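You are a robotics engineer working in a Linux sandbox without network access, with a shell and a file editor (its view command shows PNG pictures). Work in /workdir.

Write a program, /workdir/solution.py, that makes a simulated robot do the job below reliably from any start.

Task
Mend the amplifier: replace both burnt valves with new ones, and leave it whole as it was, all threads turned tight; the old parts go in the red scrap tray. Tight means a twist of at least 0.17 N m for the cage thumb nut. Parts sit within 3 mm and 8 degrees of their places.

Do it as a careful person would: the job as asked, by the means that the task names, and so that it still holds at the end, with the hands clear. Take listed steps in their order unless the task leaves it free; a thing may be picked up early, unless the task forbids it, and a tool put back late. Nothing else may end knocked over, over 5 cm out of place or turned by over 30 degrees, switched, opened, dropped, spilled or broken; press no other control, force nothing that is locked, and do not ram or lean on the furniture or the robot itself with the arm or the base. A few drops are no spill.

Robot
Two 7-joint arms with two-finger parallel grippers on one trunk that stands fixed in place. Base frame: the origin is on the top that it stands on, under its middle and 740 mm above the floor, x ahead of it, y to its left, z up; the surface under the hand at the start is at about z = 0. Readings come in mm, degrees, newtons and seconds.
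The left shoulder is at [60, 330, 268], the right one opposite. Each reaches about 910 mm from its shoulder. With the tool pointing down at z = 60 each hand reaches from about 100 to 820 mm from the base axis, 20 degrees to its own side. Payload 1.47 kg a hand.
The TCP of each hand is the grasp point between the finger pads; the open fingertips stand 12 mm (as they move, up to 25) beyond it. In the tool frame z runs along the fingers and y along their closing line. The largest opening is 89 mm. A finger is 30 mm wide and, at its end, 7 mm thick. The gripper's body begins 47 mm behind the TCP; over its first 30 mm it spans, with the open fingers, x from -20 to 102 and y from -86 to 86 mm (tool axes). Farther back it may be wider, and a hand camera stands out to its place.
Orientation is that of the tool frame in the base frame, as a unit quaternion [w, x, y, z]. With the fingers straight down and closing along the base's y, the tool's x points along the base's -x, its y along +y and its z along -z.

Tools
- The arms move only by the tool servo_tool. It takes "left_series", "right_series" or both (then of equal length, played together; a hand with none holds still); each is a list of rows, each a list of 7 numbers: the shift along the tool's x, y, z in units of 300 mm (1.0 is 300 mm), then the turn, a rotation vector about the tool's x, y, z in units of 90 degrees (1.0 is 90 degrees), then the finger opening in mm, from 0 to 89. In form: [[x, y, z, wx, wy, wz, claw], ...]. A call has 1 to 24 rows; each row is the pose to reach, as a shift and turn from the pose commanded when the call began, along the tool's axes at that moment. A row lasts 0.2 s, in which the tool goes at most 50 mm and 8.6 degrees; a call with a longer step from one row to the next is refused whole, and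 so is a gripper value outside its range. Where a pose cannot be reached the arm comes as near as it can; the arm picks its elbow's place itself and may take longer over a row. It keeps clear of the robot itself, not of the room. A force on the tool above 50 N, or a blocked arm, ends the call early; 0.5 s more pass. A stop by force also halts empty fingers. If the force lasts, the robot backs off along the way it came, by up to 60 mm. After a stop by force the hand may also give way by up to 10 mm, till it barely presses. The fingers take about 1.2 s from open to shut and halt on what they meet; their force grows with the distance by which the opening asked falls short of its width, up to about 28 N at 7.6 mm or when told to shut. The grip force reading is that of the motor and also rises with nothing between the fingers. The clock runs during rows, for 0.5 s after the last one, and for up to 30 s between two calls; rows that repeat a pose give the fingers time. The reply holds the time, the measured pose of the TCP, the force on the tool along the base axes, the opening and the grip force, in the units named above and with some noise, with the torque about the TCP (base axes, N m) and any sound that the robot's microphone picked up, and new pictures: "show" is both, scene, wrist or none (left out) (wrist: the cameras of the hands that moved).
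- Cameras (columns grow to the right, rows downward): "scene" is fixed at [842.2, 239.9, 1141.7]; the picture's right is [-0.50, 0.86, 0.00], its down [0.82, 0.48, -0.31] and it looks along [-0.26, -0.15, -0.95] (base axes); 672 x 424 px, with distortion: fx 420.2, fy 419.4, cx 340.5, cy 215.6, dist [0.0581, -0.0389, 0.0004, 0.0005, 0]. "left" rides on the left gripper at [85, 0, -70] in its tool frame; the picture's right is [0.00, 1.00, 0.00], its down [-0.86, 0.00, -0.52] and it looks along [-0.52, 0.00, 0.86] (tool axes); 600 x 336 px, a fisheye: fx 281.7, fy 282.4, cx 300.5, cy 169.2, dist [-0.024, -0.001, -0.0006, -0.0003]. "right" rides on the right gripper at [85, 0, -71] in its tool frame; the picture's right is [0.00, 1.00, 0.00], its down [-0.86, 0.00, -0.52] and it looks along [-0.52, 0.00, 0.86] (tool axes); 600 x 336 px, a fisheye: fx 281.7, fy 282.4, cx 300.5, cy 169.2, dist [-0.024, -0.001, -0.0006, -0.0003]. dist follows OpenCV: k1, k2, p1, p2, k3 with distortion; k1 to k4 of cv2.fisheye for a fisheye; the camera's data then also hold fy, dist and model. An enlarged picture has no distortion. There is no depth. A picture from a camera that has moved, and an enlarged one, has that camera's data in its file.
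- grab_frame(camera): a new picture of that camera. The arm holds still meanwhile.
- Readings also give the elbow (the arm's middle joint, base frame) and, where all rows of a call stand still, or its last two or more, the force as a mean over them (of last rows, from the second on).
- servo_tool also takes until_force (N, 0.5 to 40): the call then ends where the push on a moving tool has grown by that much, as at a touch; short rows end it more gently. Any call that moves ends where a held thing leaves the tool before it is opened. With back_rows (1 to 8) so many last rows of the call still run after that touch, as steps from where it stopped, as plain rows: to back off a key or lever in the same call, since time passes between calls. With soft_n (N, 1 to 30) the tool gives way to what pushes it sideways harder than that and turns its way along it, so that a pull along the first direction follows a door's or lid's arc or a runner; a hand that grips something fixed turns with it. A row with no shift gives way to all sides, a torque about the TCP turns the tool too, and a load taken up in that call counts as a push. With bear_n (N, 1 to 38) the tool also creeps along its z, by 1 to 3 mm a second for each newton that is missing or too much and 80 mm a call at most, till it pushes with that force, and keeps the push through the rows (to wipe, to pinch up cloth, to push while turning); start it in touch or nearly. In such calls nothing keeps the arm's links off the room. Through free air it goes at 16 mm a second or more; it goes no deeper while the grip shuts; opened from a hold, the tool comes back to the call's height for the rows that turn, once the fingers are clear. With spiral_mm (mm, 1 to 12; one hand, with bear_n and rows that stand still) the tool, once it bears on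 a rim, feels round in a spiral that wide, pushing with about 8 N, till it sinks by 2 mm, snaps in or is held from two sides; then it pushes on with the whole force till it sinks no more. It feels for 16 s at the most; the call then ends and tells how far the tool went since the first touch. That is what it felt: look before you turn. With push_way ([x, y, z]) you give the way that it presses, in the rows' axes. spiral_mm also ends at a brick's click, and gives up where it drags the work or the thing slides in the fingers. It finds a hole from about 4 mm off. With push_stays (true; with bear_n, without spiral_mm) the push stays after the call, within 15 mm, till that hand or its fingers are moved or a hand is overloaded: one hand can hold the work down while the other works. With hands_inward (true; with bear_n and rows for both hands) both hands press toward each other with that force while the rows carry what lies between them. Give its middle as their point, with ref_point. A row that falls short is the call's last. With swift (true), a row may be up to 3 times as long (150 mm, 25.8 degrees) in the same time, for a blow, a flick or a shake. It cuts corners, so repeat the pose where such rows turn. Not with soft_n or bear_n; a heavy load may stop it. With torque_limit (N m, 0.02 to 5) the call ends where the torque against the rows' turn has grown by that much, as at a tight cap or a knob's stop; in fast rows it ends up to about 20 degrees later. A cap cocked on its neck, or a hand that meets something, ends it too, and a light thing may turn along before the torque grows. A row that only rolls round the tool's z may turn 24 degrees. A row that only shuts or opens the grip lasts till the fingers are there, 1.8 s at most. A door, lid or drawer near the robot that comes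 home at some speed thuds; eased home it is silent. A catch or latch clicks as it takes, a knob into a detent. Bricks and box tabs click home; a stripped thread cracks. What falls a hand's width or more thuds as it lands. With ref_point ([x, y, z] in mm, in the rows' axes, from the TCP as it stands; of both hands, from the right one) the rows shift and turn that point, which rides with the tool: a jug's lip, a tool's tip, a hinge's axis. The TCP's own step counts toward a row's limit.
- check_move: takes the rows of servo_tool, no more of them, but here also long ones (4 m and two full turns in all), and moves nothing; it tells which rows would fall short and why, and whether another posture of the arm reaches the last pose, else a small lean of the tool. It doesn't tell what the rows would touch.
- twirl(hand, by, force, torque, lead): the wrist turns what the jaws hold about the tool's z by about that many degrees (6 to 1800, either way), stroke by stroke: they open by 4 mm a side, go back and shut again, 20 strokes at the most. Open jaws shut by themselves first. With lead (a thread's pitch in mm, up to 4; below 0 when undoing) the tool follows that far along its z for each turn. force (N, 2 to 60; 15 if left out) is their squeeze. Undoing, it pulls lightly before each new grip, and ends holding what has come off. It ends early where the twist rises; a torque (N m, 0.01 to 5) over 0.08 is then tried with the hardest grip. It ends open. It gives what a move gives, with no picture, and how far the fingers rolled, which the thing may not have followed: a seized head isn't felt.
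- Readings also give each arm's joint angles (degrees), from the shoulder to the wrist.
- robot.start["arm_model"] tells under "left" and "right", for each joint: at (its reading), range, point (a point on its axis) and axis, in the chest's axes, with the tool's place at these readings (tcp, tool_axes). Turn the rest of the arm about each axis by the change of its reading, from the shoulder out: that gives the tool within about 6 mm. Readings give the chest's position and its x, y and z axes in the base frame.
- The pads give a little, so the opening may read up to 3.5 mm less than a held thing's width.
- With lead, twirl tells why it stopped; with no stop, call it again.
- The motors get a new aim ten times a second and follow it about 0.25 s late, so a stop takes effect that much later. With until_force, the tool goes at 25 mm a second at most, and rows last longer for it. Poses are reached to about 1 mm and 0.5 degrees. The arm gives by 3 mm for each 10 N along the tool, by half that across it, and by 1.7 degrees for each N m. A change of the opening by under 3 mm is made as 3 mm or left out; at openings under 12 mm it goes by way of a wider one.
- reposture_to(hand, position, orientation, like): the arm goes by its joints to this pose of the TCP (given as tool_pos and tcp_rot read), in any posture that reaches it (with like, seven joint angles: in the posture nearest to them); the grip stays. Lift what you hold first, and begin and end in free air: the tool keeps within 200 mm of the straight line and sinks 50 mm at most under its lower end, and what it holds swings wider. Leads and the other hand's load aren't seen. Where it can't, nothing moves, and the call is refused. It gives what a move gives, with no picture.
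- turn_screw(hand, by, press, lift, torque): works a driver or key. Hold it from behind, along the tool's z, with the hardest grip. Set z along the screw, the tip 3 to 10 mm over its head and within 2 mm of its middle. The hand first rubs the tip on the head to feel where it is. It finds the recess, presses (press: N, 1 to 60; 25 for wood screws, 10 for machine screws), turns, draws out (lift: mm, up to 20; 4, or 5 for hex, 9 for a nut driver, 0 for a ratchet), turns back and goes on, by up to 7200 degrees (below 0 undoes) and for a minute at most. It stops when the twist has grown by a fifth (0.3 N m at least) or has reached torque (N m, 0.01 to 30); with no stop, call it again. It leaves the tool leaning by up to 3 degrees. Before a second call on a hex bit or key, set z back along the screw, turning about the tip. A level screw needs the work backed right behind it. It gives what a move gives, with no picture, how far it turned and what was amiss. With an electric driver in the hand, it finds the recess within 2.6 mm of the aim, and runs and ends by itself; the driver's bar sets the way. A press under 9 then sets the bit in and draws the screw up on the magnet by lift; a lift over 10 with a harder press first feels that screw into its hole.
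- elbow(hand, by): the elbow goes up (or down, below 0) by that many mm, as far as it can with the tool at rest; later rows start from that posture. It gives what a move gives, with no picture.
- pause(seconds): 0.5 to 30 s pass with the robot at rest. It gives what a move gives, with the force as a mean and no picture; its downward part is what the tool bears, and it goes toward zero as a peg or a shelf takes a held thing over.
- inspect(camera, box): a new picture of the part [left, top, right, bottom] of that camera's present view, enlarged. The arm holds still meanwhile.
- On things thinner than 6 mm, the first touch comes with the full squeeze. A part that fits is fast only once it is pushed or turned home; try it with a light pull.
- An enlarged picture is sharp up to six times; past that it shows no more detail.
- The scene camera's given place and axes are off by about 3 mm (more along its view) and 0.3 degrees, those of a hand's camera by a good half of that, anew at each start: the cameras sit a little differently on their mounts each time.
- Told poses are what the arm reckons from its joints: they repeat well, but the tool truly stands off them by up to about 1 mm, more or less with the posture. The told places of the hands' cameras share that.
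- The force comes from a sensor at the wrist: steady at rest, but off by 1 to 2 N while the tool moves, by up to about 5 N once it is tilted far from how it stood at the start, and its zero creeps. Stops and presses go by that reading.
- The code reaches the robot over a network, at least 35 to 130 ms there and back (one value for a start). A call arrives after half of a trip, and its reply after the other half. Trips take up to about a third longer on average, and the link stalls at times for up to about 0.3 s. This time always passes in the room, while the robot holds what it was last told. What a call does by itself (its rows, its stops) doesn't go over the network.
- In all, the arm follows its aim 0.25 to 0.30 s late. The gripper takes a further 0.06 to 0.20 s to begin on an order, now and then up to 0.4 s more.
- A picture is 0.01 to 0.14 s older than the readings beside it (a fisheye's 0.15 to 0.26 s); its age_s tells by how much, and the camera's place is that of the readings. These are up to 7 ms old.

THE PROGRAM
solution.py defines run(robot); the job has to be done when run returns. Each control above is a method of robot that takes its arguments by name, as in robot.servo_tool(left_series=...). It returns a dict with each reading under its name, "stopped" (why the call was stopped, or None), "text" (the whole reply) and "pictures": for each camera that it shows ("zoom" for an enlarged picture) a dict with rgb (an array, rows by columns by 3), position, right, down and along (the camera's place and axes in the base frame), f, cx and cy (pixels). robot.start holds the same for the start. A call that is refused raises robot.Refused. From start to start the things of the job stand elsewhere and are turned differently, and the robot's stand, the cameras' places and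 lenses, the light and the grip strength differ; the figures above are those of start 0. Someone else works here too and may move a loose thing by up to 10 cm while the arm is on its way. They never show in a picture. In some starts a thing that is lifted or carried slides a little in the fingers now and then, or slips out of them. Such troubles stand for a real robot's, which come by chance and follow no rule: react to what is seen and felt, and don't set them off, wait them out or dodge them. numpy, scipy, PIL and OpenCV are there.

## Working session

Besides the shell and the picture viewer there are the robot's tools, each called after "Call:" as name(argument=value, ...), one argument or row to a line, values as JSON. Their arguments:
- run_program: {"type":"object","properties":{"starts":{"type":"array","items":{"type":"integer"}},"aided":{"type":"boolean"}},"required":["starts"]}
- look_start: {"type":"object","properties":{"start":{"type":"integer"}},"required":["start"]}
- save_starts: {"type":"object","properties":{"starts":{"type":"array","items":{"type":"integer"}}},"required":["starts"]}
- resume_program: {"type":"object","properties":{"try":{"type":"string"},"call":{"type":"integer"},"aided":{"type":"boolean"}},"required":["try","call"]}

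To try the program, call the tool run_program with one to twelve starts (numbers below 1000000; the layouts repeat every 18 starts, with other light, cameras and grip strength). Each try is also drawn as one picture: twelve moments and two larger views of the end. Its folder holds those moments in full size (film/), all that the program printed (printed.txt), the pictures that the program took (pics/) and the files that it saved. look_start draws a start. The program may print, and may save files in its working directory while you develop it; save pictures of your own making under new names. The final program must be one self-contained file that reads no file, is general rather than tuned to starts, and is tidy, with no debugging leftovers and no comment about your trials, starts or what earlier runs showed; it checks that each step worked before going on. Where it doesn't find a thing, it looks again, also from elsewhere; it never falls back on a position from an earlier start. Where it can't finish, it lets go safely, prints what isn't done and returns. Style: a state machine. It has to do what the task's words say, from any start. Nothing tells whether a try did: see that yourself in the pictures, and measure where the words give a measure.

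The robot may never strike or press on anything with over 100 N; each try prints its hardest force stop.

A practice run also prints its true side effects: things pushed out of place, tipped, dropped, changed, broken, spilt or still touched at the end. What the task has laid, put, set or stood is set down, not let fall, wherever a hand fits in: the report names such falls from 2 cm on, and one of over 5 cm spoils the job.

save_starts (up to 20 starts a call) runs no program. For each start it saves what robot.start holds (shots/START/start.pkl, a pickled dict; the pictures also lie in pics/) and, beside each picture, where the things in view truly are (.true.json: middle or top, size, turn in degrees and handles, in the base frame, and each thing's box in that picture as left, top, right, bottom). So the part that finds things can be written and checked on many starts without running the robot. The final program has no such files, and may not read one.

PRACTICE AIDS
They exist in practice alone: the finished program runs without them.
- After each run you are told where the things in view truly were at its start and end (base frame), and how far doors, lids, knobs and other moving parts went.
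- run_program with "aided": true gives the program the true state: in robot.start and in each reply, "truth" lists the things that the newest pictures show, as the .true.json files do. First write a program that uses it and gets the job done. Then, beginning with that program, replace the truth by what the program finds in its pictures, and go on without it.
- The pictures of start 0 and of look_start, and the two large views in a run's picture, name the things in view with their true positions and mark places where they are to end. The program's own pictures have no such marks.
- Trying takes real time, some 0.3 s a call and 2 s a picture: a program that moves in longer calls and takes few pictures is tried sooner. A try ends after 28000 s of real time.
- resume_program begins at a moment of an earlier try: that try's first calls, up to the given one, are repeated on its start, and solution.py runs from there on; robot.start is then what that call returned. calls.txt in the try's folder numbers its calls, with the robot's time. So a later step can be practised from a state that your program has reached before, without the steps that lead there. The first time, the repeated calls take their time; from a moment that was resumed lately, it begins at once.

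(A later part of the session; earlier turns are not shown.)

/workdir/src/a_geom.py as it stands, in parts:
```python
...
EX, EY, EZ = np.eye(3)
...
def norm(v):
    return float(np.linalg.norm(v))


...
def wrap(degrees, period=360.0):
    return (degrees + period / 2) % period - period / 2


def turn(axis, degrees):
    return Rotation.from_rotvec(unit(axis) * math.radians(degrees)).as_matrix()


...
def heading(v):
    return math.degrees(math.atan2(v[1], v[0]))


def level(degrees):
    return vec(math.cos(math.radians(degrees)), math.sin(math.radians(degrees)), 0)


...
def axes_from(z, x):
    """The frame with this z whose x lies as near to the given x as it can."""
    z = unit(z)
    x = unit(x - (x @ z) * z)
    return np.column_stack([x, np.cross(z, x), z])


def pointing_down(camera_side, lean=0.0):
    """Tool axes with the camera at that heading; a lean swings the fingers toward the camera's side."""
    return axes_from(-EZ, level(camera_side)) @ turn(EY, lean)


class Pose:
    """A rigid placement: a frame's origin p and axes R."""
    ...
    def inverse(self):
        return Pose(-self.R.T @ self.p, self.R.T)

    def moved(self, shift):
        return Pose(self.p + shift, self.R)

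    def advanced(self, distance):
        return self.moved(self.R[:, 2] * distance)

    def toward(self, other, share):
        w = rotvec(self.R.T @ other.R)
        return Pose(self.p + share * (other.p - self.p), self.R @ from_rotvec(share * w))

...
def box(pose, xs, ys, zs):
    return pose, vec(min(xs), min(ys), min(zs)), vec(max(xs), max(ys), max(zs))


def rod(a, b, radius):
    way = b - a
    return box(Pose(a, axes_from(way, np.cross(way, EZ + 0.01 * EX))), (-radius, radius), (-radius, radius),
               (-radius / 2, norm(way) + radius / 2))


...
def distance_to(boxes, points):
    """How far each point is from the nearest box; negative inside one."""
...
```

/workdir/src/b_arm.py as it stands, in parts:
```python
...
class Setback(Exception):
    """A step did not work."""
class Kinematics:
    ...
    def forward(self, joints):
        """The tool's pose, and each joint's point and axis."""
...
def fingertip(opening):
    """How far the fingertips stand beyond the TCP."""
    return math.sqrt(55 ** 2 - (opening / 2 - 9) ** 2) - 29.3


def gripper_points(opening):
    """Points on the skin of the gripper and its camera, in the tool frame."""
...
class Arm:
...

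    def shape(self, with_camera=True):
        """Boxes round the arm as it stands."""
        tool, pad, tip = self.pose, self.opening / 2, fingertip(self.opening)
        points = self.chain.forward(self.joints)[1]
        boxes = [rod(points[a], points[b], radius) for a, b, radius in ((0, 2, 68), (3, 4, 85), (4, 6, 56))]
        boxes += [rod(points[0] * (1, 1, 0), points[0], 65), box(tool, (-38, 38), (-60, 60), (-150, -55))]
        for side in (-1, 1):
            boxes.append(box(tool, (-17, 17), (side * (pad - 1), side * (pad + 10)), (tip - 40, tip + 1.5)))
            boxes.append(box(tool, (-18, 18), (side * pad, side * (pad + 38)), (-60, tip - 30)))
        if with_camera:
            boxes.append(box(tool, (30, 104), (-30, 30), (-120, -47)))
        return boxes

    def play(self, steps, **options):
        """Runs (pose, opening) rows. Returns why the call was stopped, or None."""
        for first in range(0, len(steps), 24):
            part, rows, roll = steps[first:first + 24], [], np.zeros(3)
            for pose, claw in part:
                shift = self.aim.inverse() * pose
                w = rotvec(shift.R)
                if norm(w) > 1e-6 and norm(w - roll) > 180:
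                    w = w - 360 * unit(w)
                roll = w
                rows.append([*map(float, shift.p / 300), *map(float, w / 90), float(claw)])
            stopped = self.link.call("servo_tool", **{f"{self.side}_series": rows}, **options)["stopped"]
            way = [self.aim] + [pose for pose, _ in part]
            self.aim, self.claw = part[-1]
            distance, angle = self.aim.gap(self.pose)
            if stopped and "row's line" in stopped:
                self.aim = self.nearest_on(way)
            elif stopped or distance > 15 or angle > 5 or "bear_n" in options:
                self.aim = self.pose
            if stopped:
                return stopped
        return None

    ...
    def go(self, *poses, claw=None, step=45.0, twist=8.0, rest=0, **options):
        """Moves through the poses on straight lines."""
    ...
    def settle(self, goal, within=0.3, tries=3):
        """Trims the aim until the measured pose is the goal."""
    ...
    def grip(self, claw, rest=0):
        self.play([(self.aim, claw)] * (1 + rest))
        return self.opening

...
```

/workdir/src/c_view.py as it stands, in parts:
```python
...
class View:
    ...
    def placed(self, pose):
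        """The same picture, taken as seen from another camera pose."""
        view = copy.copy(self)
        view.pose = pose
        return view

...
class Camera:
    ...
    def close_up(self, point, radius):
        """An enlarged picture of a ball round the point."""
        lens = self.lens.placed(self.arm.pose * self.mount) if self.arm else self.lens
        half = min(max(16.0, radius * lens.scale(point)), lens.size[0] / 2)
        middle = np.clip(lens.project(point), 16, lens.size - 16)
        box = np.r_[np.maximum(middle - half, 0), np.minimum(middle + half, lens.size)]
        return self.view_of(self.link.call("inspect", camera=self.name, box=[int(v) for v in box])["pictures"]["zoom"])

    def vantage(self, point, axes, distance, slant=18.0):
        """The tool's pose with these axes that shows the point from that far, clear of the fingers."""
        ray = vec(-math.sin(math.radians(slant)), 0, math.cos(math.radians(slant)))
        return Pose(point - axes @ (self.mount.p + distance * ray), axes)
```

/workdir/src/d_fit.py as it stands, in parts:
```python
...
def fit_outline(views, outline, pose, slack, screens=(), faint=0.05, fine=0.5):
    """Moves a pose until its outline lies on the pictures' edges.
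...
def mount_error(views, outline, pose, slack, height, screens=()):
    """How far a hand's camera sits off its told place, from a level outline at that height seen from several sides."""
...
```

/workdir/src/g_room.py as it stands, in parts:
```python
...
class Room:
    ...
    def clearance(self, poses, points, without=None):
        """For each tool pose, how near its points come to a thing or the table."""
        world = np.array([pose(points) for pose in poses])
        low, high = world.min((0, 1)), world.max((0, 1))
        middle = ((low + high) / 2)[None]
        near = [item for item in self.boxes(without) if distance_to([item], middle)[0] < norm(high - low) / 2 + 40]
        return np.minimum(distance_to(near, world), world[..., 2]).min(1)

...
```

View /workdir/v/a.png

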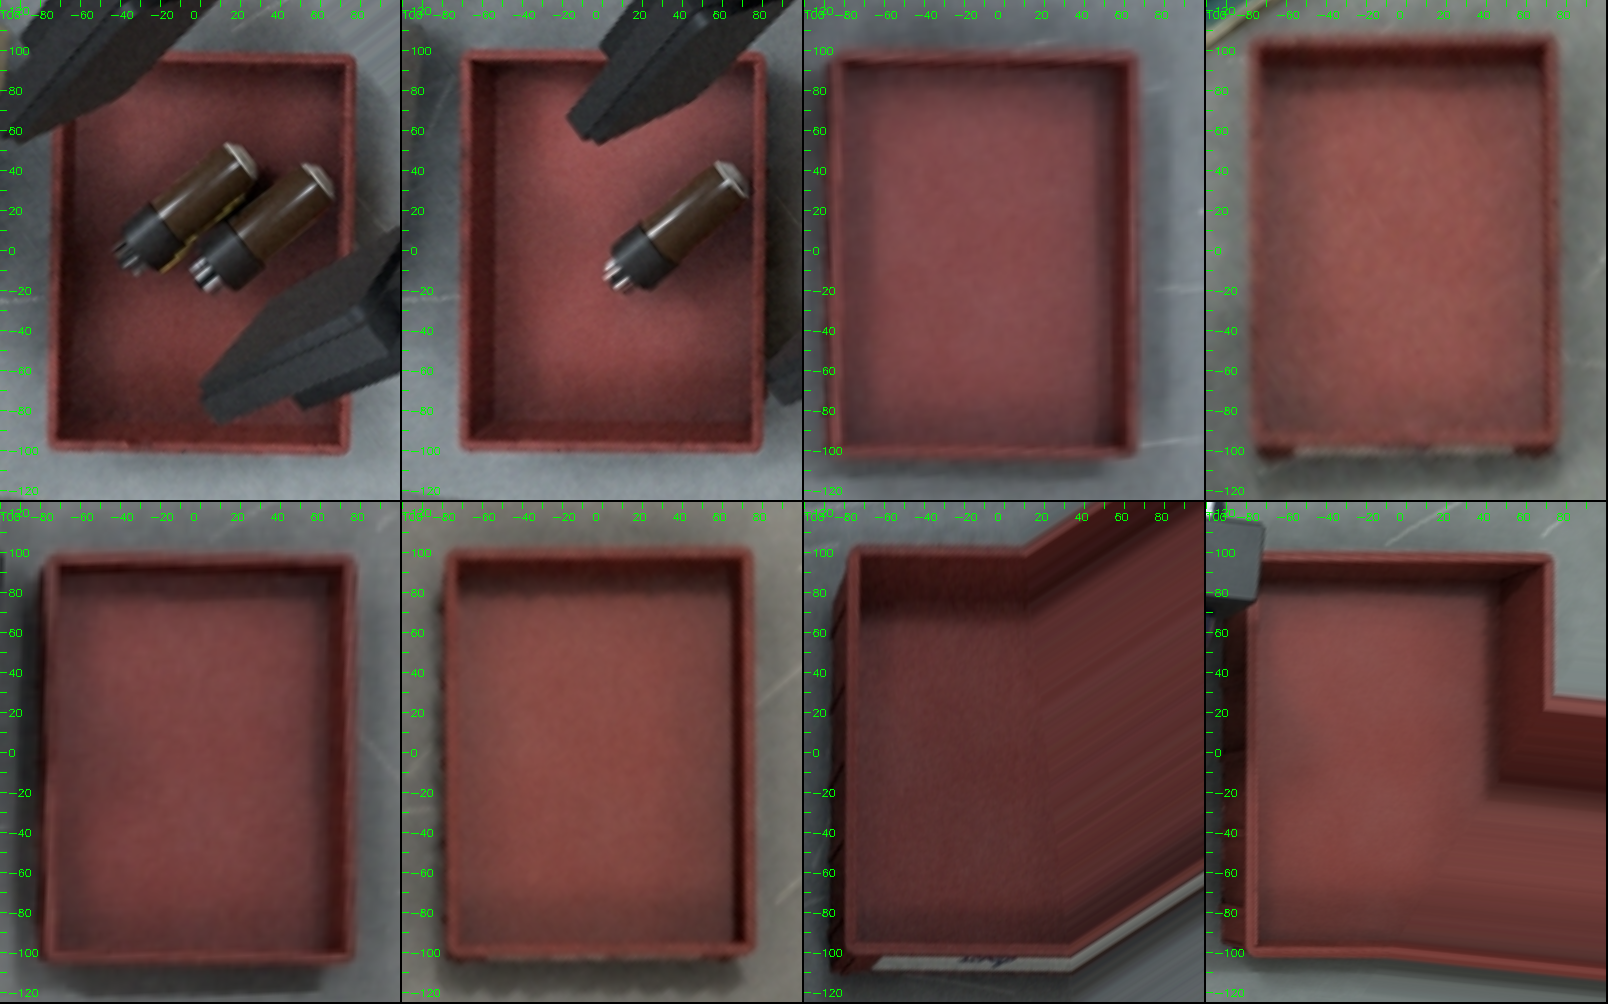

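```bash
cd /workdir; cat > src/h_hand.py <<'E'
# ---------------------------------------------------------------- a hand that knows the room

class Hand(Arm):
    """An arm that finds its way round the things, looks at them, takes them and lets them go."""

    def __init__(self, link, side, room):
        super().__init__(link, side)
        self.room, self.other = room, None
        self.home = Pose((420, 380 if side == "left" else -380, 360), pointing_down(0))

    def outward(self, point):
        return heading(point - self.chain.shoulder)

    def easiest(self, point, sides):
        """The camera's headings, those first that leave the wrist most room."""
        return sorted(sides, key=lambda side: abs(wrap(side - self.outward(point))))

    def skin(self, claw):
        if self.load:
            return np.vstack([gripper_points(self.load.width), self.load.points(self.load.hold)])
        return gripper_points(claw)

    def reaches(self, *poses):
        """Whether the tool gets from its home through these poses with the wrist off its stop."""
        start, joints = self.aim, self.joints
        for pose in (self.home, *poses):
            course = self.course(pose, start, joints)
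            if course is None:
                return False
            start, joints = pose, course[1]
        return abs(joints[6]) < self.chain.high[6] - 8

    def is_clear(self, poses, skin):
        """Whether a way keeps off the things, the other arm and whatever else lies on the table."""
        poses = [a.toward(b, share) for a, b in zip(poses, poses[1:]) for share in (0, 0.33, 0.67)] + poses[-1:]
        world = np.array([pose(skin) for pose in poses])
        other = self.other.shape() + ([box(self.other.pose * self.other.load.hold, *EXTENTS[self.other.load.kind])]
                                      if self.other.load else [])
        gaps = np.minimum(self.room.clearance(poses, skin), distance_to(other, world).min(1))
        heights = world[..., 2].min(1)
        gap, height = 22.0, 110.0
        for end in (0, -1):
            away = np.linalg.norm((world - world[end])[..., :2], axis=-1).max(1)
            gap = np.minimum(gap, gaps[end] - 2 + 0.2 * away)
            height = np.minimum(height, heights[end] - 10 + np.maximum(0, away - 60))
        return bool(np.all((gaps >= gap) & (heights >= height)))

    def way_to(self, goal, claw):
        """The poses on a clear way to the goal, straight or over the things; or None."""
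        skin = self.skin(max(claw, self.claw))
        for height in (0, 150, 200, 250, 300, 370):
            raised = [pose.moved(EZ * (height - pose.p[2])) for pose in (self.aim, goal) if pose.p[2] < height - 10]
            if height and not raised:
                continue
            poses, joints = [self.aim], self.joints
            for station in raised + [goal]:
                course = self.course(station, poses[-1], joints)
                if course is None:
                    break
                poses, joints = poses + course[0] + course[0][-1:], course[1]
            else:
                if self.is_clear(poses, skin):
                    return poses[1:]
        return None

    def try_flight(self, goal, claw=None):
        """Goes to the goal through free air and comes to rest there. Tells whether there was a way."""
        claw = self.claw if claw is None or self.load else claw
        if max(self.aim.gap(goal)) < 0.5 and claw == self.claw:
            return True
        poses = self.way_to(goal, claw)
        if poses is None:
            return False
        stopped = self.play([(pose, claw) for pose in poses + poses[-1:]], swift=True)
        self.check_load()
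        if stopped:
            raise Setback(f"the {self.side} hand was stopped on its way: {stopped}")
        if max(self.pose.gap(goal)) > 3:
            self.aim = self.pose
            self.go(goal, rest=1)
        return max(self.pose.gap(goal)) < 4

    def fly(self, goal, claw=None):
        if not (self.try_flight(goal, claw) or self.try_flight(self.home, claw) and self.try_flight(goal, claw)):
            raise Setback(f"the {self.side} hand finds no way to {goal.p.round()}")

    def go_home(self):
        self.fly(self.home, 89)

    def look(self, point, radius, distance, side=None, slant=18.0):
        """A close-up of the point from about that side, with the tool leaning outward if it is far."""
        outward = self.outward(point)
        side = outward if side is None else side
        for swing, lean in itertools.product((0, 35, -35, 70, -70), (0, 15, 30)):
            axes = turn(level(outward - 90), lean) @ pointing_down(side + swing)
            goal = self.camera.vantage(point, axes, distance, slant)
            if self.room.clearance([goal], self.skin(89))[0] > 12 and self.try_flight(goal, 89):
                return self.camera.close_up(point, radius)
        raise Setback(f"the {self.side} camera gets no view of {point.round()}")

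    def calibrate(self, outline, pose, height, radius, distance):
        """Finds how far the camera sits off its told place."""
        point = pose(EZ * height)
        side = self.outward(point)
        self.camera.error = np.zeros(3)
        views = [self.look(point, radius, distance, side + swing, slant) for swing, slant in ((-90, 32), (90, 32), (90, 6))]
        error = mount_error(views, outline, pose, [6, 6, 0, 0, 0, 3], height)
        if error is None:
            raise Setback(f"the {self.side} camera's views do not agree")
        self.camera.error = error
        return [view.placed(view.pose.moved(view.tool.R @ error)) for view in views]

    def move(self, *poses, **options):
        """A straight move that is to meet nothing."""
        stopped = self.go(*poses, **options)
        self.check_load()
        if stopped:
            raise Setback(f"the {self.side} hand was stopped: {stopped}")

    def feel(self, goal, force):
        """A slow straight move. Tells whether it met something."""
        stopped = self.go(goal, step=5, until_force=force)
        self.check_load()
        return bool(stopped)

    def check_load(self):
        part = self.load
        if part and self.opening < part.width - 6:
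            part.state, part.pose, self.load = "missing", self.pose * part.hold, None
            raise Setback(f"the {part.name} has slipped out of the {self.side} hand")

    def take(self, part, pose, tool, width):
        """Comes in along the tool's axis from where it stands and shuts on the part."""
        before = self.aim.moved(tool.advanced(-np.dot(tool.p - self.aim.p, tool.R[:, 2])).p - self.aim.p)
        before, opening = Pose(before.p, tool.R), self.claw
        self.move(before)
        self.settle(before, 0.4, 2)
        before = self.aim
        if self.feel(before.advanced((tool.p - self.pose.p) @ tool.R[:, 2]), 5):
            short = (tool.p - self.pose.p) @ tool.R[:, 2]
            if short > 2.5:
                self.go(before)
                raise Setback(f"the {self.side} fingers met something {short:.0f} mm short of the {part.name}")
        self.settle(tool, 0.6, 1)
        self.grip(max(12, width - 14))
        if abs(self.opening - width) > 3.5:
            found = self.opening
            self.grip(opening)
            self.go(before)
            raise Setback(f"the {self.side} fingers shut to {found:.0f} mm on the {part.name}")
        part.state, part.width, part.hold, self.load = "held", self.opening, self.pose.inverse() * pose, part

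    def let_go(self, state, back, gape=14):
        """Opens and draws back along the tool's axis."""
        part, self.load = self.load, None
        part.state, part.pose = state, self.pose * part.hold
        self.grip(part.width + gape)
        self.move(self.aim.advanced(-back), step=20)

    def set_down(self, tool, state):
        """Lowers the load until it rests, with the tool about there, and lets go."""
        self.fly(tool.moved(EZ * 30))
        self.move(tool.moved(EZ * 12))
        touched = self.feel(tool.moved(-EZ * 10), 2.5)
        if not touched or self.pose.p[2] > tool.p[2] + 9:
            self.go(tool.moved(EZ * 30))
            raise Setback(f"the {self.load.name} does not come to rest where it should")
        self.let_go(state, 45)

    def see_load(self, outline, middle, radius, slack):
        """Measures anew how the load sits between the fingers, which keep it in their middle plane."""
        part = self.load
        held = part.hold
        view = self.camera.close_up((self.pose * held)(EZ * middle), radius)
        view.screens = []
        pivot = Pose(held(EZ * middle) * (1, 0, 1), np.eye(3))
        shape = Pose(-held.R @ (EZ * middle), held.R)
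        shape = Pose((0, 0, 0), axes_from(shape.R[:, 2] * (1, 0, 1), shape.R[:, 0])) * Pose(-EZ * middle, np.eye(3))

        def edges(eye):
            rows = outline(shape.inverse()(eye)).copy()
            rows[:, :3], rows[:, 3:6], rows[:, 6:9] = shape(rows[:, :3]), rows[:, 3:6] @ shape.R.T, rows[:, 6:9] @ shape.R.T
            return rows

        fingers = self.finger_boxes()
        for scale in (1, 3):
            fit = fit_outline([view], edges, view.tool * pivot, np.multiply([slack[0], 0.4, slack[1], 0, slack[2], 0], scale),
                              fingers)
            if fit.support > 0.45:
                part.hold = view.tool.inverse() * fit.pose * shape
                return view
        raise Setback(f"the {part.name} is not seen as it should sit in the {self.side} hand")


E
python3 - <<'E'
s=open('/workdir/src/b_arm.py').read()
old=s[s.index('    def shape(self'):s.index('    def play(self')]
new='''    def finger_boxes(self):
        tool, pad, tip = self.pose, self.opening / 2, fingertip(self.opening)
        return [item for side in (-1, 1) for item in (
            box(tool, (-16, 16), (side * (pad - 0.5), side * (pad + 10)), (tip - 40, tip + 1)),
            box(tool, (-18, 18), (side * (pad + 2), side * (pad + 38)), (-60, tip - 30)))]

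    def shape(self, with_camera=True):
        """Boxes round the arm as it stands."""
        tool, points = self.pose, self.chain.forward(self.joints)[1]
        boxes = [rod(points[a], points[b], radius) for a, b, radius in ((0, 2, 68), (3, 4, 85), (4, 6, 56))]
        boxes += [rod(points[0] * (1, 1, 0), points[0], 65), box(tool, (-38, 38), (-60, 60), (-150, -55))]
        return boxes + self.finger_boxes() + ([box(tool, (30, 104), (-30, 30), (-120, -47))] if with_camera else [])

'''
s=s.replace(old,new)
open('/workdir/src/b_arm.py','w').write(s)
E
```

```text
(no output)
```

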